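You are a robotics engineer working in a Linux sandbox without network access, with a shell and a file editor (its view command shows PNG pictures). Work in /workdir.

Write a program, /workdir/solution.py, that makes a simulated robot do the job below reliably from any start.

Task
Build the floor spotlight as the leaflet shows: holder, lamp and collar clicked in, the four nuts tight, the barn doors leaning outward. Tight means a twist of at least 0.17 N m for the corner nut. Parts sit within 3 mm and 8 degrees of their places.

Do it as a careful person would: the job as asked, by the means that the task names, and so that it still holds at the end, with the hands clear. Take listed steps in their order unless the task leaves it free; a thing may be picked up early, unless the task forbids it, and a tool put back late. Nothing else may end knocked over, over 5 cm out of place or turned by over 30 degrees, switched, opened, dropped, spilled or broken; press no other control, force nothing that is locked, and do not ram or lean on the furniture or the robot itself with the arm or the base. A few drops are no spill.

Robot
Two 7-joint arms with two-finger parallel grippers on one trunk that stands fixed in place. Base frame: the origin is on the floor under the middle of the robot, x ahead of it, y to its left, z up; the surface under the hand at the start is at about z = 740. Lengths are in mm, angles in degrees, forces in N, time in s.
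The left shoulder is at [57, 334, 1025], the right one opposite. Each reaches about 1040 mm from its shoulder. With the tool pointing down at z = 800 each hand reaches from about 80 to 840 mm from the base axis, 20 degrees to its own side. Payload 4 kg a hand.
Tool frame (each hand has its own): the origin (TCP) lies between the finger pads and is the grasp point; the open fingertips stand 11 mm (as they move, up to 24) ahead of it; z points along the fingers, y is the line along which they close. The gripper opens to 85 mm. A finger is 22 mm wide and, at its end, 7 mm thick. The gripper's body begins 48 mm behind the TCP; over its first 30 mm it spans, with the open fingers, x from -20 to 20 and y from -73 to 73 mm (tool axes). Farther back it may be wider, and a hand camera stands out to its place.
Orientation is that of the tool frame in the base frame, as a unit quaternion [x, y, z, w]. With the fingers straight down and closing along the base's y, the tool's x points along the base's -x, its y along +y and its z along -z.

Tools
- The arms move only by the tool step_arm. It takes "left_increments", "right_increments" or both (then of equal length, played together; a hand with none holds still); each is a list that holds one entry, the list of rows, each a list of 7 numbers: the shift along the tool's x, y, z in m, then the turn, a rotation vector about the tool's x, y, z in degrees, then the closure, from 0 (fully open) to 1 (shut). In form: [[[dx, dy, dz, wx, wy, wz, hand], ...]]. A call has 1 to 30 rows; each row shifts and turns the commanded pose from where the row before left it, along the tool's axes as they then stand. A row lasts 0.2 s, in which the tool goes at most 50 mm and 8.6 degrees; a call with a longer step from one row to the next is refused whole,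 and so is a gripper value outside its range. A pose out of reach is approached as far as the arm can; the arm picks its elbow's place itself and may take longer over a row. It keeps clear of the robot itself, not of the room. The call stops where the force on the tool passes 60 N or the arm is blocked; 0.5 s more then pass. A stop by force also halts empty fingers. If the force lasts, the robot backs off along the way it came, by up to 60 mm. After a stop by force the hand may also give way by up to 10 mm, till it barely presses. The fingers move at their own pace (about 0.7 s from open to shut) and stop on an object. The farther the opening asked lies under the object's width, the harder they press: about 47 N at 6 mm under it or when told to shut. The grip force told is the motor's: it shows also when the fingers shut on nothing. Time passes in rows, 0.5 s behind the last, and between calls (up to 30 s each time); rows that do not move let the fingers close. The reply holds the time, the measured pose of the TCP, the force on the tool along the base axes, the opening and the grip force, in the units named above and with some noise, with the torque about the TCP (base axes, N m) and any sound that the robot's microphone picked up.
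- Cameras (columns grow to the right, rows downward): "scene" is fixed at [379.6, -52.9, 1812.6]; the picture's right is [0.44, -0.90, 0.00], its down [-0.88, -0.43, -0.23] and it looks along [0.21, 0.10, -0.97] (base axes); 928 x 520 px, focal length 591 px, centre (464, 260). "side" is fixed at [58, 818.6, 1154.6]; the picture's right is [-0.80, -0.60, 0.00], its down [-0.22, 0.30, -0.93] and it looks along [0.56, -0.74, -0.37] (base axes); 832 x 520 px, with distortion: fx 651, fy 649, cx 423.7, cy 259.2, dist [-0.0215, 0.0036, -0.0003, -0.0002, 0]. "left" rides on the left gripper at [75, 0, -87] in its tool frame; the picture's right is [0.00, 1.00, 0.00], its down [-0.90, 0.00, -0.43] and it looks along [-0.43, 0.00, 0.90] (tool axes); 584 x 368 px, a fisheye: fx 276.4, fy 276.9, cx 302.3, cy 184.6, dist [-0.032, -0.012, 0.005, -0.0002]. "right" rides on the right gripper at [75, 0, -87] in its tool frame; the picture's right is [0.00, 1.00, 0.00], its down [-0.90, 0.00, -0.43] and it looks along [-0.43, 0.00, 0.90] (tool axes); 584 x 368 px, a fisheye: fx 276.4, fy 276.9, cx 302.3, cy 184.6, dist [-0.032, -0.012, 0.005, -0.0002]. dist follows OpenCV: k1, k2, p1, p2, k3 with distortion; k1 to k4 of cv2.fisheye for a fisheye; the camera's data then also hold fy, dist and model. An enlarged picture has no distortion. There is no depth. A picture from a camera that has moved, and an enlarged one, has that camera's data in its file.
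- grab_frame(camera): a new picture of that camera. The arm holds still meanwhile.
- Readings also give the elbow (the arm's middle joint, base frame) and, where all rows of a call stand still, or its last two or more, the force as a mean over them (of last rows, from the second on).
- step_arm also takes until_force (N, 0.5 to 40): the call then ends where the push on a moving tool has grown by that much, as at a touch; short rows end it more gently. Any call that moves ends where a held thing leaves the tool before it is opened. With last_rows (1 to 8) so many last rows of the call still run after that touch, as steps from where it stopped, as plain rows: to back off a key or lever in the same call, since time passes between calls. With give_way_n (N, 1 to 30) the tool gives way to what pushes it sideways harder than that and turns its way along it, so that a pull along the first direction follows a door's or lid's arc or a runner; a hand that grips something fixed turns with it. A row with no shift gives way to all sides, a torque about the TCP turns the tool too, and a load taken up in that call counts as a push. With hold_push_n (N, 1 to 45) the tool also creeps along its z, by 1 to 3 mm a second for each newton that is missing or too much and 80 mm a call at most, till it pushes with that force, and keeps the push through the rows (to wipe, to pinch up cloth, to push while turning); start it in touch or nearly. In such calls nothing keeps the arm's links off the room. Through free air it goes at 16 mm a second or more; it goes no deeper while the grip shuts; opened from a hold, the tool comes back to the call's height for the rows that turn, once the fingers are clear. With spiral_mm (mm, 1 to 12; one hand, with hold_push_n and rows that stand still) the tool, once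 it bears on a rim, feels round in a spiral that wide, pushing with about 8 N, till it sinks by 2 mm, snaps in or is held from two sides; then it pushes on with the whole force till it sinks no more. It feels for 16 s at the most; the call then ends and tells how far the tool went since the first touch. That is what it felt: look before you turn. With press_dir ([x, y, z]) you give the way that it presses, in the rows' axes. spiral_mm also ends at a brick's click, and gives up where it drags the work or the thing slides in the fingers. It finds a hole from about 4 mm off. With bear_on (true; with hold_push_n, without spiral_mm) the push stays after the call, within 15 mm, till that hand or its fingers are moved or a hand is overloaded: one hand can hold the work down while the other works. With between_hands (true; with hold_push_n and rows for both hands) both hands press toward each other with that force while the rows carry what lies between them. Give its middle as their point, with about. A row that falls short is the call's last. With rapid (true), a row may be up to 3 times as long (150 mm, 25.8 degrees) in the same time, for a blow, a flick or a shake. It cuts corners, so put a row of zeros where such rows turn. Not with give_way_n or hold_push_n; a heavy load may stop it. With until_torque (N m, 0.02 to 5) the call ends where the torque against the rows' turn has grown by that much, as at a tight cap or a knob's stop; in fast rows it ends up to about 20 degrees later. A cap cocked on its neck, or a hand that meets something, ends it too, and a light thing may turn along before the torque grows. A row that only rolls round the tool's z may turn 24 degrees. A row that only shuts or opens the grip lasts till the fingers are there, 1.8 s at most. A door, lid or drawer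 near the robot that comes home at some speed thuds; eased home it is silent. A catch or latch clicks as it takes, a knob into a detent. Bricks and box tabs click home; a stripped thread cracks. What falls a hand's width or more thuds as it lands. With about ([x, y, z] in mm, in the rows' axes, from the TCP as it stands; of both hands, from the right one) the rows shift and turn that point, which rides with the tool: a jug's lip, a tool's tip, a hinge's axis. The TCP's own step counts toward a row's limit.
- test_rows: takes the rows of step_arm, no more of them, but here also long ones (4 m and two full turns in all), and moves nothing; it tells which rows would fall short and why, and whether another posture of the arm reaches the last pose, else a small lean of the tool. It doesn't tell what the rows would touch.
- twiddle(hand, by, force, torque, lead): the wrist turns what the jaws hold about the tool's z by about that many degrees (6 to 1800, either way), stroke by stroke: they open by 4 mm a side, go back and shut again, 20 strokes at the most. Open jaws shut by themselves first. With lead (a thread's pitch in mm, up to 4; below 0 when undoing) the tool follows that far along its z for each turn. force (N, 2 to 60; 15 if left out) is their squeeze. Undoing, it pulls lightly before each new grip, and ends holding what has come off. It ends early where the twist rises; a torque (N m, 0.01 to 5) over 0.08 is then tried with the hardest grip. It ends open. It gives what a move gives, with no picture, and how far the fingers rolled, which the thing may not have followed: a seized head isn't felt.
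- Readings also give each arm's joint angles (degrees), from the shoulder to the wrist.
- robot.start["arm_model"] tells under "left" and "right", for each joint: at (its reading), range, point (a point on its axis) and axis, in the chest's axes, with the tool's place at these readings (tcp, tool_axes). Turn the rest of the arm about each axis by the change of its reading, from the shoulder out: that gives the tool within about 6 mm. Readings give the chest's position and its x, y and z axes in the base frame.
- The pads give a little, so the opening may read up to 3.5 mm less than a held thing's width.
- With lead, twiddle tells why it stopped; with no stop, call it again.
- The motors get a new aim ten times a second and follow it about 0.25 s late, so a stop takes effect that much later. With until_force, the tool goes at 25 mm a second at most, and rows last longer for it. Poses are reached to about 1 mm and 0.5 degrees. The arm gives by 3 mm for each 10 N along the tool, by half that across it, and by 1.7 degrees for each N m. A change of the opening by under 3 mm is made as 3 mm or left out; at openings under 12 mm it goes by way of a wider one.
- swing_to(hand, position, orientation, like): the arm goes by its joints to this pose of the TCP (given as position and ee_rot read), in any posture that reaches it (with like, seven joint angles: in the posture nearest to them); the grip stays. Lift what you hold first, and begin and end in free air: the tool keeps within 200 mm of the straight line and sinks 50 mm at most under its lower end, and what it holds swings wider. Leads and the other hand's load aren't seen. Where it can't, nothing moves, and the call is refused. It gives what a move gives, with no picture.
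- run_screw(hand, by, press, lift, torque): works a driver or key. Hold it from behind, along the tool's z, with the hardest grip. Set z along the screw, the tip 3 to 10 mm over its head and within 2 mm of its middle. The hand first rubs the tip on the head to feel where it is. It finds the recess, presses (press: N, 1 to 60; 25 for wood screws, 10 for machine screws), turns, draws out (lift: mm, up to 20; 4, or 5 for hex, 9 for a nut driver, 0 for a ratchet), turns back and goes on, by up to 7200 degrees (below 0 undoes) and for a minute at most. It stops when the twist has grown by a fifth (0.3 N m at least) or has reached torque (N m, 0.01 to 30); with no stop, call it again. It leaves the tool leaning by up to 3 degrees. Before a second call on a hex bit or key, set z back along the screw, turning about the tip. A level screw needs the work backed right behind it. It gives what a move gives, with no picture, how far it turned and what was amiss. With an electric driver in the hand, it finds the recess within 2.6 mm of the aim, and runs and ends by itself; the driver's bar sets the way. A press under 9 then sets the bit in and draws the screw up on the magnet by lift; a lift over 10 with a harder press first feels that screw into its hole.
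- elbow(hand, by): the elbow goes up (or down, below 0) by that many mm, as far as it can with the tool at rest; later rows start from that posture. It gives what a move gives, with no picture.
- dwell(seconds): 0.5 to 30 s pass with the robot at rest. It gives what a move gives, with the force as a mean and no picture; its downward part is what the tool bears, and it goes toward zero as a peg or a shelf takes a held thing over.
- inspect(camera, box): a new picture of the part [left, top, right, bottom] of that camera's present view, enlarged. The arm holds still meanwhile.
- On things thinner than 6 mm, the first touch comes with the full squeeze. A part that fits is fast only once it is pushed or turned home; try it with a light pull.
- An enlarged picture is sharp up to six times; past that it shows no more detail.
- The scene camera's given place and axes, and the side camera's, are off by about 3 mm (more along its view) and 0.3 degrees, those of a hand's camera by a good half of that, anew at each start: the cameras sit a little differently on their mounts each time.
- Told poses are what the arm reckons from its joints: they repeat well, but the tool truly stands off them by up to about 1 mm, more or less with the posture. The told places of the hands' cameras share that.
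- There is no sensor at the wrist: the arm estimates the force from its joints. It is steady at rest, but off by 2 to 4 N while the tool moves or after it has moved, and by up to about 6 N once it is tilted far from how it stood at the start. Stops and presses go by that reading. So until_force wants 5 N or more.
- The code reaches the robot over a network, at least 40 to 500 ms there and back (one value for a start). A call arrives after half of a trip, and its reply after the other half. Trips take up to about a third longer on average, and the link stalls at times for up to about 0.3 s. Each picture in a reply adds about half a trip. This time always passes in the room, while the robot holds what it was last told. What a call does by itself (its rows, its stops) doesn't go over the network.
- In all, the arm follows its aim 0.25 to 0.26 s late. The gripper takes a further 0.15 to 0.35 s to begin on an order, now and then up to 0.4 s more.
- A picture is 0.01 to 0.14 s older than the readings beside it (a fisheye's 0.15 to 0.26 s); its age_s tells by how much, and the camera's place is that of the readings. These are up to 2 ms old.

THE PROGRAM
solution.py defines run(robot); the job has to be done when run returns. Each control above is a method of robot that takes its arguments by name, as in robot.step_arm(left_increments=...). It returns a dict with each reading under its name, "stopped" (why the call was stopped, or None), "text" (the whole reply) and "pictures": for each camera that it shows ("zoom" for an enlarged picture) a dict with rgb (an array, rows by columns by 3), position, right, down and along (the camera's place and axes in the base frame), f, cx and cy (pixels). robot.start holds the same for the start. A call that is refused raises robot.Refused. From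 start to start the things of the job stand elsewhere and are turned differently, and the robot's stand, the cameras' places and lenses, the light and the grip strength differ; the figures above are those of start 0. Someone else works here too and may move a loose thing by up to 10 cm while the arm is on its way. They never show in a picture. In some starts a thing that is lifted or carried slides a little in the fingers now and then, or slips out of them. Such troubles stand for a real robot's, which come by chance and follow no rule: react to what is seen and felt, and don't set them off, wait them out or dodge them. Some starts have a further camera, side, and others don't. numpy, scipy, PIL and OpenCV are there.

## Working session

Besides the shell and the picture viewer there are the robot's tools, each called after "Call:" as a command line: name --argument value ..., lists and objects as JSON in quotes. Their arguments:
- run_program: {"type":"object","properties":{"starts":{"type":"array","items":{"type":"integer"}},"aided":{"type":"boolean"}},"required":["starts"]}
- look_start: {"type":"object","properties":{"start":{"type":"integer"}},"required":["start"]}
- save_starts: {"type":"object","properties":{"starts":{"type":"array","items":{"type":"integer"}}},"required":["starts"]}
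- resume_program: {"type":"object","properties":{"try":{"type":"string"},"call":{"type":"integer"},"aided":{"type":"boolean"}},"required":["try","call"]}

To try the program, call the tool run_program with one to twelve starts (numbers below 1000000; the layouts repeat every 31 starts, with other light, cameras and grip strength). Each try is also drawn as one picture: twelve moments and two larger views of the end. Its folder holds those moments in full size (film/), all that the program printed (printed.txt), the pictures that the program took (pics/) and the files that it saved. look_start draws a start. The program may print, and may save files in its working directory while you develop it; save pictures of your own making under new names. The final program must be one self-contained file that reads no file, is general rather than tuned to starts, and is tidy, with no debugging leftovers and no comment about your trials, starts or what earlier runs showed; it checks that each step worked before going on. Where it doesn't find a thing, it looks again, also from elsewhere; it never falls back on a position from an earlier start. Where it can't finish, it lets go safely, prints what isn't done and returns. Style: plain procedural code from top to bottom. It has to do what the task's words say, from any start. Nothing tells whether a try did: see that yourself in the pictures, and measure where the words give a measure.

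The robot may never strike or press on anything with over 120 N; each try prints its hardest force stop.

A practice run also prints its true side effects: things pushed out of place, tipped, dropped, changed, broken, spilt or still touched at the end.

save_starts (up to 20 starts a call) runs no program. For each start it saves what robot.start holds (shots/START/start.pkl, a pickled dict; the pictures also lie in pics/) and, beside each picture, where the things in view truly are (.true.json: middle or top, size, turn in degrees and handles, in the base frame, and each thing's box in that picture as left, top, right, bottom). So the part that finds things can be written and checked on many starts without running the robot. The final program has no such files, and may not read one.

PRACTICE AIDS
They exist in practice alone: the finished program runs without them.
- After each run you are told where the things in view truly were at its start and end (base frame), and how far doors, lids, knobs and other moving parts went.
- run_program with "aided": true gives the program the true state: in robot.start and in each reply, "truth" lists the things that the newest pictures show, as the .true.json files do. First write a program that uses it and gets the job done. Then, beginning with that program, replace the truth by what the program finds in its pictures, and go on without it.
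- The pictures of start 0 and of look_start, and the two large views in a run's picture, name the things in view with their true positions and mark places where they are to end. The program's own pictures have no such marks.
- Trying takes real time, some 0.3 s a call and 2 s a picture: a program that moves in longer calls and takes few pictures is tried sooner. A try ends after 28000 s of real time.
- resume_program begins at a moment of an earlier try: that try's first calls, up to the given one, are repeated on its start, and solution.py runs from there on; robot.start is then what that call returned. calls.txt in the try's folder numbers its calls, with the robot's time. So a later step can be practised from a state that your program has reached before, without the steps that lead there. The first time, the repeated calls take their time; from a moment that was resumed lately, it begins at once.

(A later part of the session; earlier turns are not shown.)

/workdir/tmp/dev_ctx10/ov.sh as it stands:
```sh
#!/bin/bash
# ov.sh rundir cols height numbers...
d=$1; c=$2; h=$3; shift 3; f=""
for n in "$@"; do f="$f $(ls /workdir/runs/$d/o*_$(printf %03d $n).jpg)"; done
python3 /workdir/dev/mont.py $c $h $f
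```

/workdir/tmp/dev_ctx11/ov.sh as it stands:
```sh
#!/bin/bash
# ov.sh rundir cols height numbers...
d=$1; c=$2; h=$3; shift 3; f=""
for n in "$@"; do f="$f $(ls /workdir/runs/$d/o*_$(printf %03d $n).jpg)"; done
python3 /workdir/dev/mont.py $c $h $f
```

View /workdir/runs/038_start244/film.png

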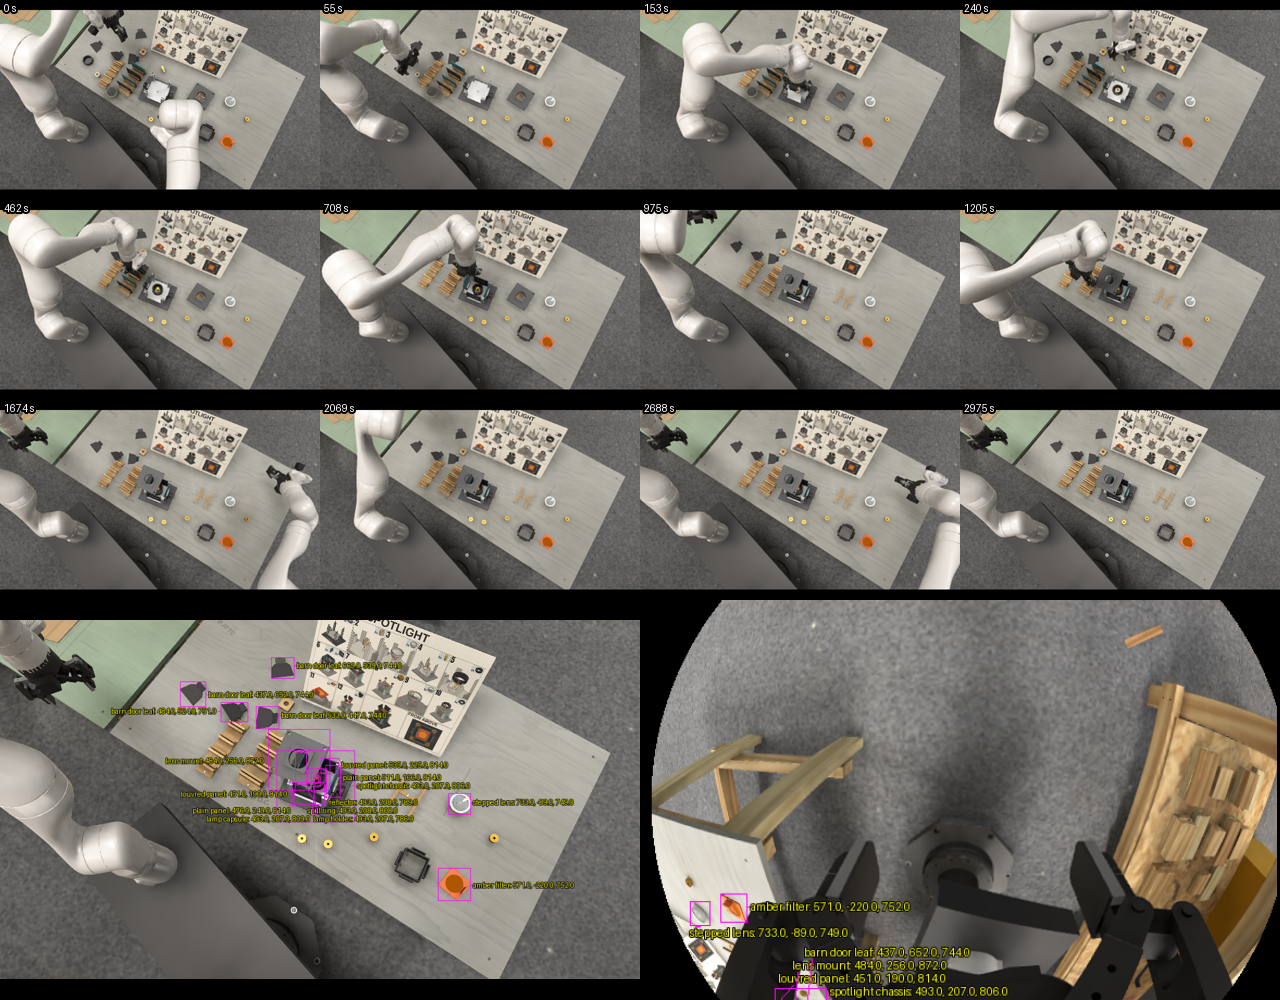

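```bash
cd /workdir && dev/ov.sh 038_start241 4 300 162 163 164 165 167 171 178 184; n=$(grep -n 'nut will not go in' runs/038_start241/log.txt | head -1 | cut -d: -f1); sed -n "$((n+26)),$((n+46))p" runs/038_start241/log.txt | sed -e 's/  */ /g' | grep -v "^ line" | cut -c1-170; cat dev/p4_find.py
```

```text
 > feel_in #1010 t1584 real2426
 #1012 t1588 step_arm {'until_force': 8} [613.9 -85.3 906.3] F [-0.5 -0.9 -2.3] w 21.6 
 #1014 t1592 step_arm {'until_force': 6} [613.9 -85.6 898.6] F [-0.5 -1.0 -0.9] w 21.6 stopped in row 9 (left hand): the force on the tool changed by as much as was asked
 #1015 t1593 step_arm {'until_force': 9} [614.1 -85.3 898.3] F [-0.2 -1.2 -1.8] w 21.6 stopped in row 7 (left hand): the force on the tool changed by as much as was asked
 #1016 t1596 step_arm {'until_force': 9} [614.9 -85.5 897.6] F [-0.9 -1.2 -2.1] w 21.6 stopped in row 7 (left hand): the force on the tool changed by as much as was asked
 > check_seat #1018 t1598 real2451
 locate studs 0.00 at [668.0 -45.0 863.1] moved [0.0 0.0 0.0] [-0.0 -0.0 0.0] o1020_183.jpg 0.0s
 locate studs 0.63 at [668.8 -45.5 863.3] moved [0.8 -0.5 0.2] [-0.0 -0.0 -0.0] o1022_184.jpg 0.0s
 locate nut 0.16 at [613.6 -83.8 875.3] moved [0.1 0.5 0.2] [0.1 -0.2 -0.0] o1022_185.jpg 0.0s
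 locate nut 0.16 at [614.3 -83.9 875.2] moved [-0.2 0.7 -1.1] [-0.2 0.4 -0.0] o1022_186.jpg 0.0s
 locate nut 0.28 at [625.8 -76.4 889.0] moved [11.3 8.2 12.7] [-13.5 17.7 -0.1] o1022_187.jpg 0.1s
 !! check_seat the nut is not where it was
 !! put_home the nut is not where it was
 > recover #1022 t1600 real2454
STEP 12 nut #1023


# ---------------------------------------------------------------- searching a picture for a shape

def plan_view(pictures, low, high, grain):
    """The pictures of one camera, laid together as if it looked straight down on that part of the table."""
    eye, (width, height) = pictures[0]["pose"][:3, 3], (np.subtract(high, low) / grain).astype(int)
    image = np.zeros((height, width, 3), np.float32)
    onto_table = np.array([[grain, 0, low[0]], [0, -grain, high[1]], [0, 0, TABLE], [0, 0, 1]])
    for picture in pictures:
        lens = np.array([[picture["f"], 0, picture["centre"][0]], [0, picture["f"], picture["centre"][1]], [0, 0, 1]])
        blurred = cv2.GaussianBlur(picture["image"], (0, 0), 0.3 * grain * picture["f"] / (eye[2] - TABLE))
        cv2.warpPerspective(blurred, lens @ inv(picture["pose"])[:3] @ onto_table, (width, height), image,
                            cv2.WARP_INVERSE_MAP | cv2.INTER_LINEAR, cv2.BORDER_TRANSPARENT)
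    return {"image": image, "pose": shift(*eye) @ turn_x(180), "f": (eye[2] - TABLE) / grain, "grain": grain,
            "centre": np.array([eye[0] - low[0], high[1] - eye[1]]) / grain}


def at_height(view, pixel, height):
    ray = view["pose"][:3, :3] @ np.append((pixel - view["centre"]) / view["f"], 1)
    return view["pose"][:3, 3] + ray * (height - view["pose"][2, 3]) / ray[2]


def tints_of(view, close=False):
    """Brightness, red over blue and red over green, as logarithms and measured against the table around.
    A close view may show much wood, which is then not taken for the table."""
    image, stride = view["image"] + 4, int(15 / view["grain"])
    small = image[stride // 2::stride, stride // 2::stride].copy()
    other, blue, redness = small.max(2) < 5, small[..., 2], np.log(small[..., 0] / small[..., 2])
    if close:
        other |= redness > np.median(redness[blue >= np.percentile(blue, 80)]) + 0.2
    small = small[tuple(ndimage.distance_transform_edt(other, return_distances=False, return_indices=True))]
    table = cv2.blur(ndimage.percentile_filter(small, 75, size=(23, 23, 1)), (5, 5))
    red, green, blue = np.moveaxis(np.log(image / cv2.resize(table, image.shape[1::-1])), 2, 0)
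    return (red + green + blue) / 3, red - blue, red - green


def likeness(tints, colour):
    return np.max([np.prod([np.clip(1 - np.maximum(low - tint, tint - high) / soft, 0, 1)
                            for tint, (low, high), soft in zip(tints, ranges, (0.15, 0.06, 0.05))], 0) for ranges in colour], 0)


def edge_layers(image):
    """How much of an edge there is at each pixel, for each of eight directions."""
    logs = np.log(image + 25)
    dx, dy = cv2.Sobel(logs, -1, 1, 0, scale=1 / 8), cv2.Sobel(logs, -1, 0, 1, scale=1 / 8)
    doubled = np.dstack([(dx * dx - dy * dy).sum(2), 2 * (dx * dy).sum(2)])
    power = norm(doubled)
    return [np.clip(doubled @ np.float32((np.cos(angle), np.sin(angle))) / (power + 1e-9), 0, 1) ** 2 * power / (power + 0.05 ** 2)
            for angle in np.arange(8) * np.pi / 4]


def stacked(layers, paint, spread):
    layers = np.array([cv2.blur(cv2.dilate(layer, np.ones((spread, spread))), (3, 3)) for layer in layers])
    return np.vstack([*(layers - 0.6 * layers.mean(0)) * 1.2, paint])


def visible_paint(shape, pose, view):
    return shape["paint"][~hidden(carry(inv(pose), view["pose"][:3, 3]), shape["paint"], shape)]


def scores_at(shape, pose, view, stack, offsets, aspects):
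    """How well the view shows the shape at the pose, shifted across the view by each of the offsets (pixels).
    aspects remembers which points show from which side."""
    seen = inv(view["pose"]) @ pose
    side = tuple(np.round(unit(seen[:3, 3] @ seen[:3, :3]) * 7))
    if side not in aspects:
        chosen, paint = visible_edges(shape, pose, view, most=130), visible_paint(shape, pose, view)
        edges = shape["points"][chosen]
        aspects[side] = len(edges), np.vstack([edges + shape["tangents"][chosen], edges, paint, shape["anchor"]])
    count, points = aspects[side]
    if count < 8 or len(points) < 2 * count + 2:
        return np.zeros(len(offsets))
    local = np.float32(carry(seen, points))
    pixels = local[:, :2] / local[:, 2:] * np.float32(view["f"]) + np.float32(view["centre"])
    along, pixels, scale = pixels[:count] - pixels[count:2 * count], pixels[count:], local[-1, 2] / local[count:, 2]
    size = cv2.contourArea(cv2.convexHull(pixels)) ** 0.25
    pixels[:count, 1] += np.round(np.arctan2(along[:, 0], -along[:, 1]) * 8 / np.pi) % 8 * len(view["image"])
    pixels[count:, 1] += 8 * len(view["image"])
    columns, rows = (offsets[:, (axis, 2)] @ np.array([scale, pixels[:, axis]]) for axis in (0, 1))
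    weights = np.float32(np.repeat((0.65 / count, 0.35 / (len(pixels) - count)), (count, len(pixels) - count)))
    return (cv2.remap(stack, columns, rows, cv2.INTER_NEAREST) @ weights - 0.3) * size


def slack_of(kind):
    return float(np.clip(radius_of(SHAPES[kind]) / 16, 1.5, 5))


def search(kind, lies, view, layers, paint, region):
    """Poses, the likeliest first, at which the view may show the thing with its anchor in the region."""
    shape, stride = SHAPES[kind], round(slack_of(kind) / view["grain"])
    stack, found = stacked(layers, paint, stride | 1), []
    count, labels = cv2.connectedComponents(np.uint8(region[::stride, ::stride]))
    for label in range(1, count):
        spots = np.argwhere(labels == label)[:, ::-1] * stride
        cells = (spots - spots.min(0)) // min(250 / view["grain"], 170 * stride) @ (1, 100)
        for cell in np.unique(cells):
            here, aspects = spots[cells == cell], {}
            middle = here.mean(0)
            offsets = np.float32(np.c_[here - middle, np.ones(len(here))])
            for lie in lies:
                anchor = carry(lie, shape["anchor"])
                scores = scores_at(shape, shift(*at_height(view, middle, anchor[2]) - anchor) @ lie, view, stack, offsets, aspects)
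                found += [(scores[index], here[index], anchor, lie) for index in np.argsort(-scores)[:1 + 150 // len(lies)]]
    return [shift(*at_height(view, best, anchor[2]) - anchor) @ lie
            for score, best, anchor, lie in sorted(found, key=lambda item: -item[0])[:600] if score > 0]


def resting(kind, frame, lift=0.0):
    return shift(z=TABLE + lift - carry(frame, SHAPES[kind]["points"])[:, 2].min()) @ frame


def laid_flat(kind, pose):
    """The pose, set exactly on the table if the thing is seen to lie flat on it."""
    middle = shift(*middle_of(SHAPES[kind]))
    for lie in KINDS[kind]["lies"]:
        flat = pose @ middle @ turn_onto(lie[2, :3], pose[2, :3]) @ inv(middle)
        if angle_between(lie[2, :3], pose[2, :3]) < 3 and -4 < (flat - resting(kind, flat))[2, 3] < 2:
            return resting(kind, flat)
    return pose


def usual_lies(kind):
    step = np.degrees(1.6 * slack_of(kind) / radius_of(SHAPES[kind]))
    return [resting(kind, turn_z(yaw) @ lie, KINDS[kind]["lift"])
            for lie in KINDS[kind]["lies"] for yaw in np.arange(0, KINDS[kind]["yaws"] + 1e-3, step)]


def any_lies(kind):
    index = np.arange(9 if KINDS[kind]["round"] else 100) + 0.5
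    slopes = np.degrees(np.arccos(1 - (1 if "panel" in kind else 2) * index / len(index)))
    return [resting(kind, turn_z(yaw) @ turn_x(slope) @ turn_z(137.5 * spin), 3)
            for spin, slope in zip(index, slopes) for yaw in range(0, 360, 12)]


def apart(kind, first, second):
    """The farthest that a point of the thing lies from where any of its like would lie at the other pose."""
    points = SHAPES[kind]["points"][::7] * ((0, 0, 1) if KINDS[kind]["round"] else 1)
    return min(norm(carry(first @ same, points) - carry(second, points)).max() for same in symmetries(kind))


def symmetries(kind):
    return [turn_z(360 * index / KINDS[kind]["fold"]) for index in range(KINDS[kind]["fold"])]


def silhouette(shape, pose, view):
    mask = np.zeros(view["image"].shape[:2], np.uint8)
    for triangle in project(view, carry(pose, shape["triangles"])):
        cv2.fillConvexPoly(mask, np.int32(triangle.round()), 1)
    return cv2.dilate(mask, np.ones((3, 3))) > 0


def showing(pictures, kind, pose):
    points = carry(pose, SHAPES[kind]["points"][::9])
    return [picture for picture in pictures
            if (np.abs(project(picture, points) / picture["image"].shape[1::-1] - 0.5) < 0.5).all(1).any()]


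def solids(near, reach, without=()):
    """Shape and pose of the known things about a point."""
    return [(SHAPES[thing["kind"]], thing["pose"]) for thing in state["things"]
            if not any(thing is other for other in without)
            and norm(centre_of(thing) - near) < reach + radius_of(SHAPES[thing["kind"]])]


def centre_of(thing):
    return carry(thing["pose"], middle_of(SHAPES[thing["kind"]]))


def rating(kind, pose, score, view, paint):
    spots = project(view, carry(pose, visible_paint(SHAPES[kind], pose, view)))
    if len(spots) < 3:
        return 0.0
    narrow = min(cv2.minAreaRect(np.float32(spots))[1]) * view["grain"]
    return score * np.sqrt(sample(paint, spots[None]).mean() * (min(1, narrow / 16) if kind == "leaf" else 1))


def distinct(kind, poses, most):
    kept = []
    for pose in poses:
        if len(kept) < most and all(apart(kind, pose, other) > min(5 * slack_of(kind), 12) for other in kept):
            kept.append(pose)
    return kept


def blobs(paint, slack, most):
    """The thickest patches of a colour, somewhat widened."""
    count, labels = cv2.connectedComponents(cv2.dilate(np.uint8(cv2.blur(paint, (3, 3)) > 0.5), np.ones((int(2 * slack) | 1,) * 2)))
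    weights = np.bincount(labels.ravel(), cv2.distanceTransform(np.uint8(paint > 0.5), cv2.DIST_L2, 3).ravel() ** 2)[1:]
    return np.isin(labels, np.argsort(-weights)[:most] + 1)


def extent(along, area):
    """How far points, each standing for that area, reach in one direction. What sticks out over a long edge is left out."""
    strips = np.int32((along - along.min()) / 9)
    chords = np.bincount(strips) * area / 9
    beyond = np.maximum.accumulate(chords[::-1])[::-1]
    edge = chords[:-3][(chords[:-3] > 400) & (beyond[3:] < 0.4 * chords[:-3])].max(initial=0)
    return along[beyond[strips] > 0.4 * edge].max()


def table_of(view, tints):
    """The corners of the bare, bright oblong that lies before the robot."""
    (left, top), (right, bottom) = project(view, [(450, 500, TABLE), (850, -200, TABLE)]).astype(int)
    green = view["image"][..., 1]
    bare = (likeness(tints, BARE) > 0.5) & (green > 0.6 * np.percentile(green[top:bottom, left:right], 70))
    labels = cv2.connectedComponents(cv2.erode(np.uint8(bare), np.ones((3, 3))))[1]
    table = ndimage.binary_fill_holes(labels == np.bincount(labels[top:bottom, left:right].ravel(), minlength=2)[1:].argmax() + 1)
    rim = table & ~ndimage.binary_erosion(table, np.ones((3, 3))) & ndimage.binary_erosion(green > 0, iterations=12)
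    inside, rim = (np.argwhere(mask)[:, ::-1] * (1, -1) * view["grain"] + at_height(view, np.zeros(2), TABLE)[:2] for mask in (table, rim))
    yaw = max(np.arange(0, 180, 0.5), key=lambda yaw: np.bincount(np.int32(rim @ turn_z(yaw)[:2, 0] / 6 + 1000)).max())
    ways = [turn_z(yaw + quarter)[:2, 0] for quarter in (0, 90, 180, 270)]
    sides = [way * extent(inside @ way, view["grain"] ** 2) for way in ways]
    return np.float32(sides + np.roll(sides, 1, 0))


def covered(thing, view, tints):
    """The pixels that a known thing accounts for. Parts may lie on the bare wooden things."""
    mask = silhouette(SHAPES[thing["kind"]], thing["pose"], view)
    if KINDS[thing["kind"]]["colour"] is WOOD:
        mask &= (likeness(tints, WOOD) > 0.3) & (tints[1] < 4.3 * tints[2])
    return mask


def of_kind(kind):
    return [thing for thing in state["things"] if thing["kind"] == kind]


def stocked_rack(pose, view, tints):
    """The rack and the panels in its slots; the two bluest are the plain ones."""
    poses = [pose @ shift(0, slot, 6) for slot in SLOTS]
    top = [(x, y, z) for x in range(-30, 31, 5) for y in (-1, 0, 1) for z in (70, 78)]
    order = np.argsort([sample(tints[2], project(view, carry(panel, top))[None]).mean() for panel in poses])
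    return [{"kind": "panel rack", "pose": pose}] + [
        {"kind": "plain panel" if rank < 2 else "louvred panel", "pose": poses[index]} for rank, index in enumerate(order)]


def candidates(kind, poses, pictures, second, usual):
    """The poses fitted to the pictures, with their scores, less for sinking into the table. A second picture, from elsewhere,
    also tells height and tilt, and which way up the thing is."""
    shape, slack, fitted = SHAPES[kind], slack_of(kind), []
    play = (5, 5, 5 if KINDS[kind]["lift"] else 0.5, 0.5, 0.5, 5) if usual else (5, 5, 8 if second else 2, 8, 8, 8)
    if second and usual and kind not in (*FLAT, "mount"):
        poses = poses + [pose @ shift(z=2 * middle_of(shape)[2]) @ turn_y(180) for pose in poses[:4]]
    for pose in poses:
        blockers = solids(pose[:3, 3], radius_of(shape)) if usual or not second else []
        pose, score = fit(shape, pose, showing(pictures, kind, pose), play, blockers, (slack, slack / 2, 0.5))
        if second:
            blockers = solids(pose[:3, 3], radius_of(shape))
            if usual:
                fitted.append(fit(shape, pose, pictures + second, play, blockers, (0.5,)))
            pose = fit(shape, pose, pictures + second, (5, 5, 10, 12, 12, 12), (), (2.5, 1.5, 1))[0]
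            pose, score = fit(shape, pose, pictures + second, (2, 2, 2, 4, 4, 4), blockers, (0.7, 0.4))
            score -= 0.03
        fitted.append((pose, score))
    return [(pose, score - max(0, (resting(kind, pose) - pose)[2, 3] - 2.5) / 15) for pose, score in fitted
            if all(kind != other or norm(pose[:3, 3] - place) > 25 for other, place in state["refuted"])]


def find_missing(pictures, second, view, tints, free, usual, least):
    """Adds what the free part of the view shows of the things not known: as they are apt to lie or have lain, or lying any way."""
    layers = edge_layers(view["image"])
    for thing in state["things"]:
        free = free & ~covered(thing, view, tints)
    for kind, facts in KINDS.items():
        wanted = facts["count"] - len(of_kind("panel rack" if kind == "stocked rack" else kind))
        sought = facts["loose"] or not least or second and usual and kind in ("rest", "block", "leaf rack")
        if wanted <= 0 or not sought or kind == "chassis" and not usual:
            continue
        paint = likeness(tints, facts["colour"]) * free
        region = blobs(paint, slack_of(kind), 4 * wanted + 6 if usual else wanted + 1)
        poses = search(kind, usual_lies(kind) if usual else any_lies(kind), view, layers, paint, region)
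        poses = distinct(kind, poses, (6 + 5 * wanted) * (1 if usual else 3))
        if second and usual:
            poses += [pose for other, pose in state["haunts"][-6:] if other == kind and showing(pictures, kind, pose)]
        fitted = candidates(kind, poses, pictures, second, usual)
        for _ in range(wanted if fitted else 0):
            ratings = [rating(kind, pose, score, view, paint) for pose, score in fitted]
            if max(ratings) < (least or facts["least"]):
                break
            pose = laid_flat(kind, fitted[np.argmax(ratings)][0])
            new = stocked_rack(pose, view, tints) if kind == "stocked rack" else [{"kind": kind, "pose": pose, "unsure": bool(least)}]
            state["things"] += new
            for thing in new:
                free = free & ~covered(thing, view, tints)
            paint = paint * free


def within(outline, view, margin=0):
    """The pixels that show the inside of an outline on the table, widened by the margin, but not the leaflet's shadow."""
    pixels = np.int32(project(view, np.c_[outline, np.full(len(outline), TABLE)]))
    mask = cv2.fillConvexPoly(np.zeros(view["image"].shape[:2], np.uint8), pixels, 1)
    mask = cv2.dilate(mask, np.ones((int(2 * margin / view["grain"]) | 1,) * 2)) * (view["image"].max(2) > 0)
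    for leaflet in of_kind("leaflet"):
        shadow = np.int32(project(view, carry(leaflet["pose"], [(-8, -220, 0), (-8, 220, 0), (900, 320, 0), (900, -320, 0)])))
        cv2.fillConvexPoly(mask, shadow, 0)
    return mask > 0


def missing():
    return [kind for kind, facts in KINDS.items() if facts["loose"] and len(of_kind(kind)) < facts["count"]]


def read_table(pictures, view):
    """Seeks what is missing in ever less usual places and poses."""
    tints = tints_of(view)
    if "table" not in state:
        state["table"] = table_of(view, tints)
    for margin, usual, least in ((0, True, None), (0, False, 0.5), (50, True, 0.45)):
        if missing() or not least:
            find_missing(pictures, [], view, tints, within(state["table"], view, margin), usual, least)


def read_close_up(pictures, views):
    """Seeks what is missing in several pictures of one place, taking what is clear before what is doubtful."""
    for usual, least in ((True, 0.62), (False, 0.53), (True, 0.4)):
        for picture, view in zip(pictures, views):
            if missing() or usual:
                others = [other for other in pictures if other is not picture]
                find_missing([picture], others, view, tints_of(view, True), within(state["table"], view, 50), usual, least)
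```

View /workdir/tmp/m.png

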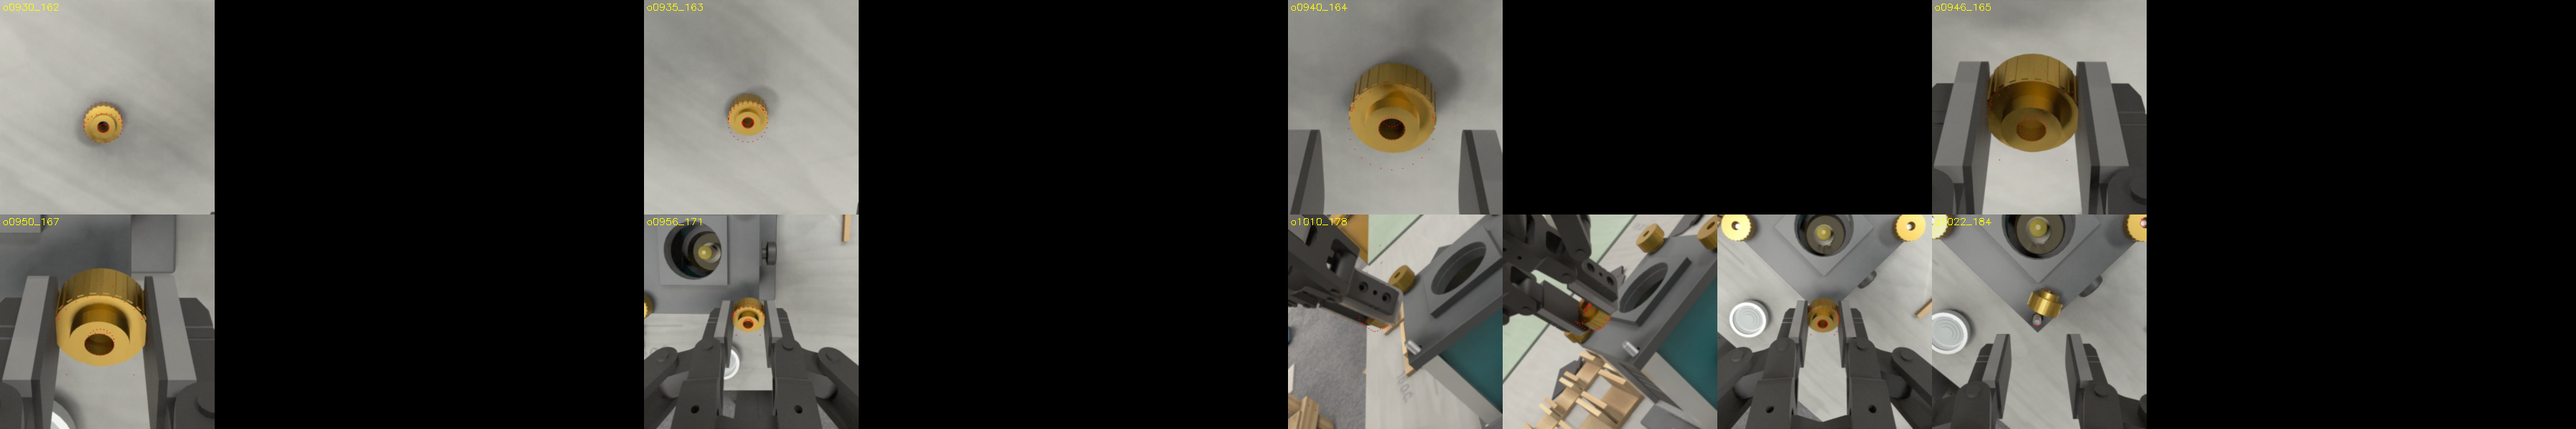

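```bash
cd /workdir && cat dev/p3_parts.py
```

```text
# ---------------------------------------------------------------- the things on the table

FLOOR, POST_TOP, STUD = 33.6, 114.0, 47.5
LEAN = 24.2
BLADE, BLADE_NORMAL = turn_x(-LEAN)[:3, 2], turn_x(-LEAN)[:3, 1]
CHORD, CHORD_NORMAL = turn_x(-17.2)[:3, 2], turn_x(-17.2)[:3, 1]
TIGHT = 0.17


def ring_at(radius, height, sides=24):
    """A thin band that stands for the mouth of a hole."""
    return lathe([(radius, height - 0.01), (radius, height + 0.01)], sides)


def chassis_faces():
    post = prism([(38, 38), (43, 38), (43, 43), (47.1, 43), (47.1, 38), (52, 38), (52, 52), (38, 52), (38, 47.1),
                  (43.02, 47.1), (43.02, 43.02), (38, 43.02)], FLOOR, POST_TOP)
    yoke = box(52.1, 55.9, -13, 13, FLOOR, 66) + box(57, 60.7, -15, 15, 8, 69.7) \
        + moved(shift(z=53.6) @ turn_y(90), lathe([(14.4, 65), (14.4, 77.8)], 16))
    return box(-85, 85, -70, 70, 0, 8) + box(-52, 52, -52, 52, 30, FLOOR) + round_about(post) + STUDS \
        + round_about(yoke, 2) + lathe([(5.1, FLOOR), (5.1, 40.6)], 16)


def rack_faces(half_width, height):
    cheeks = [box(-half_width, half_width, y, y + 6, 6, height) for slot in SLOTS for y in (slot - 8.1, slot + 2.1)]
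    return box(-half_width - 0.05, half_width + 0.05, -89, 89, 0, 6) + sum(cheeks, [])


def oblong(x, y0, y1, z):
    return np.array([(-x, y0, z), (x, y0, z), (x, y1, z), (-x, y1, z)], float)


def collar_faces():
    slot_floor = oblong(15.7, 32.62, 38.1, 10)
    pocket = loft([slot_floor, oblong(18.5, 32.6, 41, 8), oblong(18.5, 32.6, 41, 24.6),
                   oblong(15.7, 32.62, 38.1, 24.6), slot_floor], ends=False)
    return lathe([(29.8, 0), (32.6, 0), (32.6, 24.6), (29.8, 24.6), (29.8, 0)], 4) + round_about(pocket)


def leaf_faces():
    """The origin lies in the bend; the tab points down and the blade leans toward +y."""
    blade = prism([(-17.6, 0), (17.6, 0), (27, 9.2), (34, 44.6), (-34, 44.6), (-27, 9.2)], -1.3, 1.3)
    tab = loft([oblong(14, -0.25, 1.85, -15.7), oblong(15, -1.25, 2.85, -14), oblong(15, -1.25, 2.85, 0.5)])
    return moved(turn_x(90 - LEAN), blade) + tab


SLOTS = (-63, -21, 21, 63)
STUDS = round_about(moved(shift(STUD, STUD), lathe([(2.95, POST_TOP), (2.95, 130.5), (1.85, 132)], 12)))
PANEL = box(-42.3, 42.3, -1.5, 1.5, 0, 79)
FACES = {
    "leaflet": moved(turn_y(28.2), box(0, 4, -208, 208, 0, 316) + box(-0.5, 0, -190, -106, 11, 83)),
    "chassis": chassis_faces(),
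    "studs": STUDS,
    "stocked rack": rack_faces(35, 30) + sum((moved(shift(0, slot, 6), PANEL) for slot in SLOTS), []),
    "panel rack": rack_faces(35, 30),
    "leaf rack": rack_faces(25, 20.5),
    "mount": box(-56, 56, -56, 56, 0, 7.8) + box(-28.8, 28.8, -28.8, 28.8, 7.8, 13.7) + ring_at(24.1, 13.7, 32) + ring_at(24.1, 0, 32)
    + round_about(moved(shift(STUD, STUD), ring_at(3.9, 7.8, 12))),
    "collar": collar_faces(),
    "filter": box(-28.8, 28.8, -28.8, 28.8, 0, 4) + box(-10, 10, -27.5, -23.5, 4, 24) + ring_at(22.6, 4, 32),
    "ring": lathe([(22, 0), (24, 0), (25, 1), (25, 3.8), (28, 3.8), (28, 20), (22, 20), (22, 0)]),
    "reflector": lathe([(12.7, 0), (17, 0), (28, 21.5), (28, 30), (25.4, 30), (25.4, 22.5), (12.7, 2), (12.7, 0)]),
    "lens": lathe([(22, 0), (23, 1), (23, 7), (27, 7), (27, 19), (22.4, 19), (22.4, 17)]),
    "block": box(-17, 17, -17, 17, 0, 14) + ring_at(7.4, 14, 16),
    "rest": round_about(box(26, 34, -49, 49, 0, 8), 2) + box(-26, 26, -5, 5, 0, 5),
    "holder": lathe([(5.5, 8), (5.5, 0), (12, 0), (12, 24), (7.1, 24), (7.1, 13)], 24),
    "nut": lathe([(3.2, 0), (6.5, 0), (6.5, 4), (11.2, 4), (11.2, 14), (3.2, 14), (3.2, 0)], 24),
    "lamp": lathe([(5.5, 0), (6.5, 1), (6.5, 16), (7.5, 16), (7.5, 38), (1.8, 43)], 24),
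    "louvred panel": PANEL,
    "plain panel": PANEL,
    "leaf": leaf_faces(),
}

# Ranges of brightness, of red over blue and of red over green, as logarithms measured against the table.
GLARE = [((0.18, 2), (-0.1, 1), (-0.05, 0.15))]
DARK = [((-3, -0.35), (-0.15, 0.06), (-0.08, 0.06))]
WOOD = [((-1.5, 0.3), (0.3, 1.4), (0.1, 0.4))]
BRASS = [((-1.4, 0.5), (0.25, 3), (0.0, 0.4))] + GLARE
ORANGE = [((-1.5, 0.4), (0.5, 4), (0.38, 1.2))]
YELLOW = [((-0.5, 0.6), (0.25, 2), (-0.05, 0.14))]
TEAL = [((-2.5, 0.3), (-2, -0.25), (-2, -0.2))]
GLASS = [((-0.1, 0.6), (-0.2, -0.06), (-0.1, 0))] + GLARE
CREAM = [((-0.3, 0.6), (0.1, 0.35), (0, 0.1))] + GLARE
STEEL = [((-0.8, -0.25), (-0.1, 0.02), (-0.05, 0.03))] + GLARE
BARE = [((-0.15, 0.15), (-0.04, 0.04), (-0.04, 0.04))]


def kind_of(colour, fold, count=1, lies=(np.eye(4),), yaws=None, lift=0.0, least=0.4, loose=True):
    """fold: how many like sides the thing has about its z, 0 for a round thing; lies: how it is apt to lie."""
    return {"colour": colour, "fold": fold or 1, "round": not fold, "count": count, "lies": lies, "lift": lift,
            "yaws": yaws or (360 / fold if fold else 0), "least": least, "loose": loose}


KINDS = {
    "leaflet": kind_of(ORANGE, 1, lies=(turn_z(-75),), yaws=150, least=0.14, loose=False),
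    "chassis": kind_of(DARK, 2, least=0.27),
    "studs": kind_of(STEEL, 4, 0, loose=False),
    "stocked rack": kind_of(WOOD, 2, least=0.27, loose=False),
    "leaf rack": kind_of(WOOD, 2, least=0.2, loose=False),
    "panel rack": kind_of(WOOD, 2, least=0.2, loose=False),
    "collar": kind_of(DARK, 4, least=0.5),
    "mount": kind_of(DARK, 4, lift=6),
    "filter": kind_of(ORANGE, 1),
    "lens": kind_of(GLASS, 0),
    "ring": kind_of(DARK, 0, least=0.58),
    "reflector": kind_of(STEEL, 0),
    "leaf": kind_of(DARK, 1, 4, (turn_x(90 + LEAN), turn_x(-73)), least=0.7),
    "block": kind_of(WOOD, 4, least=0.5, loose=False),
    "rest": kind_of(WOOD, 2, loose=False),
    "lamp": kind_of(YELLOW, 0, lies=(turn_x(90),), yaws=360, least=0.38),
    "holder": kind_of(CREAM, 0),
    "nut": kind_of(BRASS, 0, 4),
    "louvred panel": kind_of(DARK, 2, 2, (turn_x(90),), 180, least=0.6),
    "plain panel": kind_of(TEAL, 2, 2, (turn_x(90),), 180),
}


# The flat parts, with the way that their faces look.
FLAT = {"louvred panel": Y, "plain panel": Y, "leaf": BLADE_NORMAL}


def painted(kind, shape):
    """Adds the points that bear the thing's telling colour, and the one among them by which it is sought."""
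    x, y, z = shape["skin"].T
    paint = shape["skin"][{"chassis": z < 8.1, "lamp": z > 18, "stocked rack": (z < 30) & (np.abs(x) < 36),
                           "filter": np.hypot(x, y) > 24}.get(kind, z < np.inf)][:110]
    if kind == "leaflet":
        paint = carry(turn_y(28.2), [(-1, side + 8 * np.cos(angle), 46 + 8 * np.sin(angle)) for side in (-148, 158) for angle in range(9)])
    bare = paint if kind in ("leaf", "lamp") else paint[~hidden(Z * 2000, paint, shape)]
    return {**shape, "paint": paint, "anchor": bare[norm(bare - ((78, 62, 8) if kind == "chassis" else bare.mean(0))).argmin()]}


SHAPES = {kind: painted(kind, shape_of(faces)) for kind, faces in FACES.items()}


def step_of(kind, host, seat, entry, yaws=(0,), proud=0.0, push=None, sag=0.0, snug=False):
    """host: the part that guides this one; entry: how far above its seat it first meets the host; proud: how far above
    it the part stays till it is pushed or screwed home; push: the height and the opening of the fingers that click it in;
    sag: how far the part may tilt in its seat; snug: whether its hole has to be felt for in a spiral."""
    return [{"kind": kind, "host": host, "seat": turn_z(yaw) @ seat, "entry": entry, "proud": proud, "push": push, "sag": sag, "snug": snug}
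            for yaw in yaws]


# The steps of the leaflet, each with its part's seat on the chassis.
STEPS = step_of("holder", "chassis", shift(z=FLOOR + 0.4), 7, proud=3.2, push=(24, 0), sag=4, snug=True) \
    + step_of("reflector", "chassis", shift(z=FLOOR), 24) \
    + step_of("lamp", "holder", shift(z=FLOOR + 13.5), 10.5, proud=2.4, push=(43, 0), sag=4) \
    + step_of("ring", "reflector", shift(z=FLOOR + 24.5), 5.5) \
    + step_of("louvred panel", "chassis", shift(0, 45.05, FLOOR), 80.5, (0, 180)) \
    + step_of("plain panel", "chassis", shift(0, 45.05, FLOOR), 80.5, (90, 270)) \
    + step_of("mount", "studs", shift(z=POST_TOP), 18) \
    + step_of("nut", "studs", shift(STUD, STUD, POST_TOP + 7.8), 10.2, (0, 90, 180, 270), proud=6.3) \
    + step_of("lens", "mount", shift(z=POST_TOP + 6.7), 7) \
    + step_of("collar", "mount", shift(z=POST_TOP + 7.8), 6, proud=1, push=(24.6, 74)) \
    + step_of("filter", "collar", shift(z=POST_TOP + 25.7), 7) \
    + step_of("leaf", "collar", shift(0, 34.55, POST_TOP + 33.5), 14.6, (0, 90, 180, 270), sag=7)
```

```bash
cd /workdir && cat dev/harness.py; cat dev/p1_arm.py | sed -n 75,226p
```

```text
# ======== development harness
import pickle, time, os, traceback, re
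np.set_printoptions(precision=2, suppress=True, linewidth=220)
H = {"calls": 0, "t0": time.time(), "n": 0}
LOG = open("log.txt", "a", buffering=1)
def say(*a): print(*a, file=LOG)
def f3(v): return "[" + " ".join("%.1f" % x for x in np.ravel(v)) + "]"
_call = call
def call(control, **a):
    try: r = _call(control, **a)
    except state["robot"].Refused as e:
        say("  !! REFUSED", control, e); H["refused"] = H.get("refused", 0) + 1
        if H["refused"] > 2: raise KeyboardInterrupt
        raise
    H["calls"] += 1
    if r.get("truth"): H["truth"] = r["truth"]
    special = {k: v for k, v in a.items() if not k.endswith("increments") and k not in ("box", "press_dir")}
    if control == "step_arm": h = "left" if "left_increments" in a else "right"
    else: h = a.get("hand")
    if control == "test_rows":
        if "every row is in reach" not in r["text"]: say("  !! test_rows", r["text"][:500].replace("\n", " | "))
        return r
    if control == "elbow" and H.get("raising"): say("   elbow", h, r[h + "_joint angles"])
    if control in ("twiddle", "swing_to") or control == "step_arm" and (special or r["stopped"]) or re.search("heard", r["text"]):
        text = " | ".join(l for l in r["text"].split("\n") if l.strip() and not re.match(r"(time|left_|right_|chest|truth|\w+ joints allow)", l))[:600]
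        say("   #%d t%.0f" % (H["calls"], r["time"]), control, special, *( (f3(r[h + "_position"]), "F", f3(r[h + "_ft_force"]), "w", r[h + "_grip_width"]) if h else ()), text)
    return r
def overlay(thing, pose, picture, blockers, name):
    im = np.clip(picture["image"][..., ::-1] / 255, 0, 1) ** 0.7 * 255; im = np.ascontiguousarray(im.astype(np.uint8)); sh = SHAPES[thing["kind"]]
    for u in project(picture, carry(pose, sh["points"][visible_edges(sh, pose, picture, blockers, 500)])): cv2.circle(im, (int(u[0] * 16), int(u[1] * 16)), 10, (0, 0, 255), -1, cv2.LINE_AA, 4)
    return im
_locate = locate
def locate(thing, pictures, reach, play, *a, **k):
    t0 = time.time(); pose, score = _locate(thing, pictures, reach, play, *a, **k); H["n"] += 1
    m = middle_of(SHAPES[thing["kind"]]); name = "o%04d_%03d.jpg" % (H["calls"], H["n"])
    say("   locate", thing["kind"], "%.2f" % score, "at", f3(carry(pose, m)), "moved", f3(carry(pose, m) - centre_of(thing)), f3(turn_vector(pose @ inv(thing["pose"]))), name, "%.1fs" % (time.time() - t0))
    near = [x for x in H.get("truth", []) if thing["kind"].split()[-1] in x["name"] and "centre" in x]
    if near and thing["kind"] != "chassis":
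        x = min(near, key=lambda x: norm(x["centre"] - carry(pose, m))); say("        truth off", f3(x["centre"] - carry(pose, m)), "tilt", x.get("tilt"), "mine %.0f" % angle_between(pose[:3, 2], Z), "yaw", x.get("yaw"), "mine %.0f" % heading(pose[:3, 0]))
    cv2.imwrite(name, np.hstack([overlay(thing, pose, picture, blockers_of(thing), name) for picture in pictures]), [1, 85])
    return pose, score
def describe(way):
    t = way["pose"] @ way["grip"]["frame"] if "pose" in way else np.eye(4)
    return "%s lean%.0f w%.0f gap%.0f gc%.1f" % (way["hand"], angle_between(t[:3, 2], -Z), way["grip"]["width"], way.get("gap", 0), way["grip"].get("cost", 0))
_plan_for = plan_for
def plan_for(*a, **k):
    t0 = time.time(); plan, thing = _plan_for(*a, **k)
    say("  plan %.1f" % plan["cost"], *[key + ":" + describe(plan[key]) for key in ("first", "last", "down") if key in plan], "taken w%.0f" % plan["taken"]["width"] if "taken" in plan else "slide " + f3(plan["slide"]) if "slide" in plan else "", "%.1fs" % (time.time() - t0))
    return plan, thing
_hazard = hazard
def hazard(*a):
    H.setdefault("haz", []).append(_hazard(*a)); return H["haz"][-1]
_travel = travel
def travel(hand, goal, *a, **k):
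    H["haz"] = []; t0 = state["readings"]["time"]; _travel(hand, goal, *a, **k); t = tool(hand)
    say("   travel", hand, f3(goal[:3, 3]), "ways", len(H["haz"]), "lack %.0f" % min(H["haz"]), "err", f3(t[:3, 3] - goal[:3, 3]), f3(turn_vector(t @ inv(goal))), "q", reading(hand, "joint angles").round().astype(int), "%.0fs" % (state["readings"]["time"] - t0))
_raise_elbow = raise_elbow
def raise_elbow(hand):
    H["raising"] = 1; _raise_elbow(hand); H["raising"] = 0
_set_grip = set_grip
def set_grip(hand, width):
    w = _set_grip(hand, width)
    if width == 0: say("   shut", hand, w, "F", f3(reading(hand, "ft_force")))
    return w
_line = line
def line(hand, pose, *a, **k):
    r = _line(hand, pose, *a, **k); t = tool(hand)
    say("     line", hand, "err", f3(t[:3, 3] - pose[:3, 3]), f3(turn_vector(t @ inv(pose)))); return r
def traced(name):
    f = globals()[name]
    def g(*a, **k):
        say("  >", name, "#%d t%.0f real%.0f" % (H["calls"], state.get("readings", {}).get("time", 0), time.time() - H["t0"]))
        try: return f(*a, **k)
        except Trouble as e: say("  !!", name, e); raise
    globals()[name] = g
for name in TRACED:
    if name in globals(): traced(name)
_advance = advance
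def advance(step, *a, **k):
    pickle.dump({k: v for k, v in state.items() if k not in ("robot", "grips")}, open("ck%04d.pkl" % H["calls"], "wb"))
    n = [s is step for s in state["steps"]].index(True); say("STEP", n, step["kind"], "#%d" % H["calls"])
    if STOP is not None and n >= STOP or state["troubles"] > globals().get("MOST", 9) or time.time() - H["t0"] > globals().get("LIMIT", 9e9): raise KeyboardInterrupt
    return _advance(step, *a, **k)
_begin = begin
def begin(robot):
    if RESUME:
        state.update(pickle.load(open(RESUME, "rb")), robot=robot, grips={}); H["calls"] = int(RESUME[-8:-4])
        state["readings"].update(robot.start)
        if "steps" not in state:
            for t in state["things"]:
                if "seat" not in t: t["survey"] = 1
            state.update(clicks=2, troubles=0, steps=[{**step, "clicks": sum(bool(o["push"]) for o in STEPS[:i + 1]) * bool(step["push"]), "done": i < 9} for i, step in enumerate(STEPS)])
        for mine, step in zip(state["steps"], STEPS): mine.update(step)
        state.setdefault("haunts", []); state.setdefault("failed", [])
        if state["hold"]: state["hold"].setdefault("came from", tool(state["hold"]["hand"])[:3, 3])
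    else: _begin(robot)
    only = globals().get("ONLY", {}).get(int(os.getcwd().split("start")[-1]))
    if only:
        for i, s in enumerate(state["steps"]):
            s["done"] = s["done"] or i not in only
            if s["push"]: s["clicks"] = state["clicks"] + sum(bool(o["push"]) and not o["done"] for o in state["steps"][:i + 1])
_run = run
def run(robot):
    try: _run(robot)
    except KeyboardInterrupt: pass
    except Exception: traceback.print_exc(file=LOG); print(traceback.format_exc()[-500:])
    print("calls", H["calls"], "sim %.0f" % state["readings"]["time"], "real %.0f" % (time.time() - H["t0"]), "cpu %.0f" % time.process_time(), "steps", sum(s["done"] for s in state["steps"]))
    return frame


def heading(vector):
    return float(np.degrees(np.arctan2(vector[1], vector[0])))


def wrap(angle):
    return (angle + 180) % 360 - 180


DOWN = turn_y(180)


# ---------------------------------------------------------------- the arms

def call(control, **arguments):
    reply = getattr(state["robot"], control)(**arguments)
    state["readings"].update(reply)
    heard = " ".join(row for row in reply["text"].split("\n") if row.startswith("heard"))
    state["clicks"] += heard.count("snap") - heard.count("pop")
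    return reply


def reading(hand, name):
    return np.array(state["readings"][hand + "_" + name], float)


def tool(hand):
    frame = shift(*reading(hand, "position"))
    frame[:3, :3] = Rotation.from_quat(reading(hand, "ee_rot")).as_matrix()
    return frame


def joints_for(hand, poses):
    """Swing and lift of the shoulder, bend of the elbow, and roll, pitch and spin of the wrist,
    with the elbow straight up. A wrist out of reach gives a bend of 0. The pitch is below 0 only where the roll would be too great."""
    wrist = poses[..., :3, 3] - WRIST_TO_TCP * poses[..., :3, 2] - state["shoulder"][hand]
    length = norm(wrist)
    swing = np.arctan2(wrist[..., 1], wrist[..., 0])
    bend = np.arccos(np.clip((length ** 2 - UPPER_ARM ** 2 - FOREARM ** 2) / (2 * UPPER_ARM * FOREARM), -1, 1))
    lift = np.arccos(wrist[..., 2] / length) - np.arctan2(FOREARM * np.sin(bend), UPPER_ARM + FOREARM * np.cos(bend))
    local = np.swapaxes(links("ZY", swing, lift + bend), -1, -2) @ poses[..., :3, :3]
    roll = np.arctan2(local[..., 1, 2], local[..., 0, 2])
    roll = roll - np.pi * np.sign(roll) * (np.abs(roll) > np.radians(125))
    pitch = np.arctan2(local[..., 0, 2] * np.cos(roll) + local[..., 1, 2] * np.sin(roll), local[..., 2, 2])
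    rest = np.swapaxes(links("ZY", roll, pitch), -1, -2) @ local
    return np.degrees(np.stack([swing, lift, bend, roll, pitch, np.arctan2(-rest[..., 1, 0], -rest[..., 0, 0])], -1))


def links(axes, *angles):
    """The rotation of a chain of joints about the named axes."""
    rotation = np.eye(3)
    for axis, angle in zip(axes, angles):
        cross, angle = CROSS[axis], np.asarray(angle)[..., None, None]
        rotation = rotation @ (np.eye(3) + np.sin(angle) * cross + (1 - np.cos(angle)) * (cross @ cross))
    return rotation


def pose_for(hand, joints):
    swing, lift, bend, roll, pitch, spin = np.radians(joints)
    upper, fore, pose = links("ZY", swing, lift), links("ZY", swing, lift + bend), np.eye(4)
    pose[:3, :3] = fore @ links("ZYZ", roll, pitch, spin + np.pi)
    return placed(pose, state["shoulder"][hand] + UPPER_ARM * upper[:, 2] + FOREARM * fore[:, 2] + WRIST_TO_TCP * pose[:3, 2])


def strain(hand, poses):
    """How awkward the poses are for the arm: 0 when easy, infinite when out of reach."""
    swing, lift, bend, roll, pitch, spin = np.moveaxis(joints_for(hand, poses), -1, 0)
    margins = np.stack([(swing * SIDE[hand] + 70) / 20, (lift - 3) / 15, (bend - 12) / 20, (138 - bend) / 22, (150 - np.abs(roll)) / 60,
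                        np.maximum(pitch / 25, 0.01), (113 - np.abs(pitch)) / 15, (166 - np.abs(spin)) / 75])
    return np.where((margins > 0).all(0), (np.clip(1 - margins, 0, None) ** 2).sum(0) + np.maximum(np.abs(spin) - 135, 0) / 10, np.inf)


def between(start, end, count):
    """Poses along the straight way from start to end, the start left out."""
    vector = turn_vector(inv(start) @ end)
    return [placed(start @ turn(vector * part), start[:3, 3] * (1 - part) + end[:3, 3] * part)
            for part in np.arange(1, count + 1) / count]


def rows_between(start, end, stride=46.0):
    return max(norm(end[:3, 3] - start[:3, 3]) / stride, norm(turn_vector(inv(start) @ end)) / 8)


def straight(start, end, stride=46.0):
    return between(start, end, int(rows_between(start, end, stride)) + 1)


def through(poses, stride):
    return [pose for start, end in zip(poses, poses[1:]) for pose in straight(start, end, stride)]


def rows_for(hand, path):
    steps = [inv(before) @ after for before, after in zip(path, path[1:])]
    return {hand + "_increments": [[np.r_[step[:3, 3] / 1000, turn_vector(step), state["closure"][hand]].tolist() for step in steps]]}


def can_follow(hand, poses):
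    """Whether the arm gets through the poses from the posture that it has."""
    return "every row is in reach" in call("test_rows", **rows_for(hand, [state["aim"][hand], *poses[::-1 - len(poses) // 30][::-1]]))["text"]


def follow(hand, poses, **options):
    """Plays the poses as rows, and keeps the pose that the arm aims at in step with its readings. Returns the last reply."""
    for first in range(0, len(poses), 26):
        path = [state["aim"][hand], *straight(state["aim"][hand], poses[first]), *poses[first + 1:first + 26]]
        reply = call("step_arm", **rows_for(hand, path), **options)
        miss, ended = norm(path[-1][:3, 3] - tool(hand)[:3, 3]), reply["stopped"] or "hold_push_n" in options
        state["aim"][hand] = tool(hand) if ended or miss > 1.8 else between(path[-1], tool(hand), 2)[0]
        if ended or miss > 15:
            break
    return reply


def line(hand, pose, stride=46.0, **options):
    return follow(hand, straight(state["aim"][hand], pose, stride), **options)


def set_grip(hand, width):
    state["closure"][hand] = float(np.clip(1 - width / 85, 0, 1))
    follow(hand, [state["aim"][hand]])
    return float(reading(hand, "grip_width"))


def swing(hand, pose):
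    like = np.insert(joints_for(hand, pose), 2, 0) * [-SIDE[hand], 1, 1, 1, SIDE[hand], 1, SIDE[hand]]
    reply = call("swing_to", hand=hand, position=pose[:3, 3].tolist(), like=like.tolist(),
                 orientation=Rotation.from_matrix(pose[:3, :3]).as_quat().tolist())
    state["aim"][hand] = tool(hand) if reply["stopped"] else pose


def elbow_for(hand, pose):
    return state["shoulder"][hand] + UPPER_ARM * links("ZY", *np.radians(joints_for(hand, pose)[:2]))[:, 2]


def raise_elbow(hand):
    """Brings the elbow back up, where the plans take it to be."""
    if reading(hand, "elbow")[2] < elbow_for(hand, tool(hand))[2] - 12:
        call("elbow", hand=hand, by=200)
        state["aim"][hand] = tool(hand)


def arc(hand, start, end):
    """Poses from start to end along which the joints turn evenly, the wrist unwinding from how it now stands."""
    first, last = joints_for(hand, start), joints_for(hand, end)
    actual = reading(hand, "joint angles")[4:] * (SIDE[hand], 1, SIDE[hand])
    first[3:] = actual + min((wrap(wrist - actual) for wrist in (first[3:], first[3:] * (1, -1, 1) + (180, 0, 180))), key=norm)
    fine = [pose_for(hand, joints) for joints in np.linspace(first, last, 25)]
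    lengths = np.cumsum([0] + [rows_between(a, b) for a, b in zip(fine, fine[1:])])
    parts = np.interp(np.linspace(0, lengths[-1], int(lengths[-1]) + 2), lengths, np.linspace(0, 1, 25))
    return [pose_for(hand, first + (last - first) * part) for part in parts[1:-1]] + [end]
```

```bash
cd /workdir && for d in runs/03[0678]_*; do c=$(grep -m1 "locate chassis" $d/log.txt | sed -e 's/.*at \[\([^]]*\)\].*/\1/'); awk -v d=${d#runs/} -v c="$c" 'BEGIN{split(c,C," ")} /^STEP/{k=$3} /left the tool/{ match($0,/\[[^]]*\] F/); s=substr($0,RSTART+1,RLENGTH-4); split(s,P," "); printf "%s %s dist %.0f z %.0f %s\n", d,k,sqrt((P[1]-C[1])^2+(P[2]-C[2])^2),P[3],$1}' $d/log.txt; done | column -c 200
```

```text
bash: column: command not found
```

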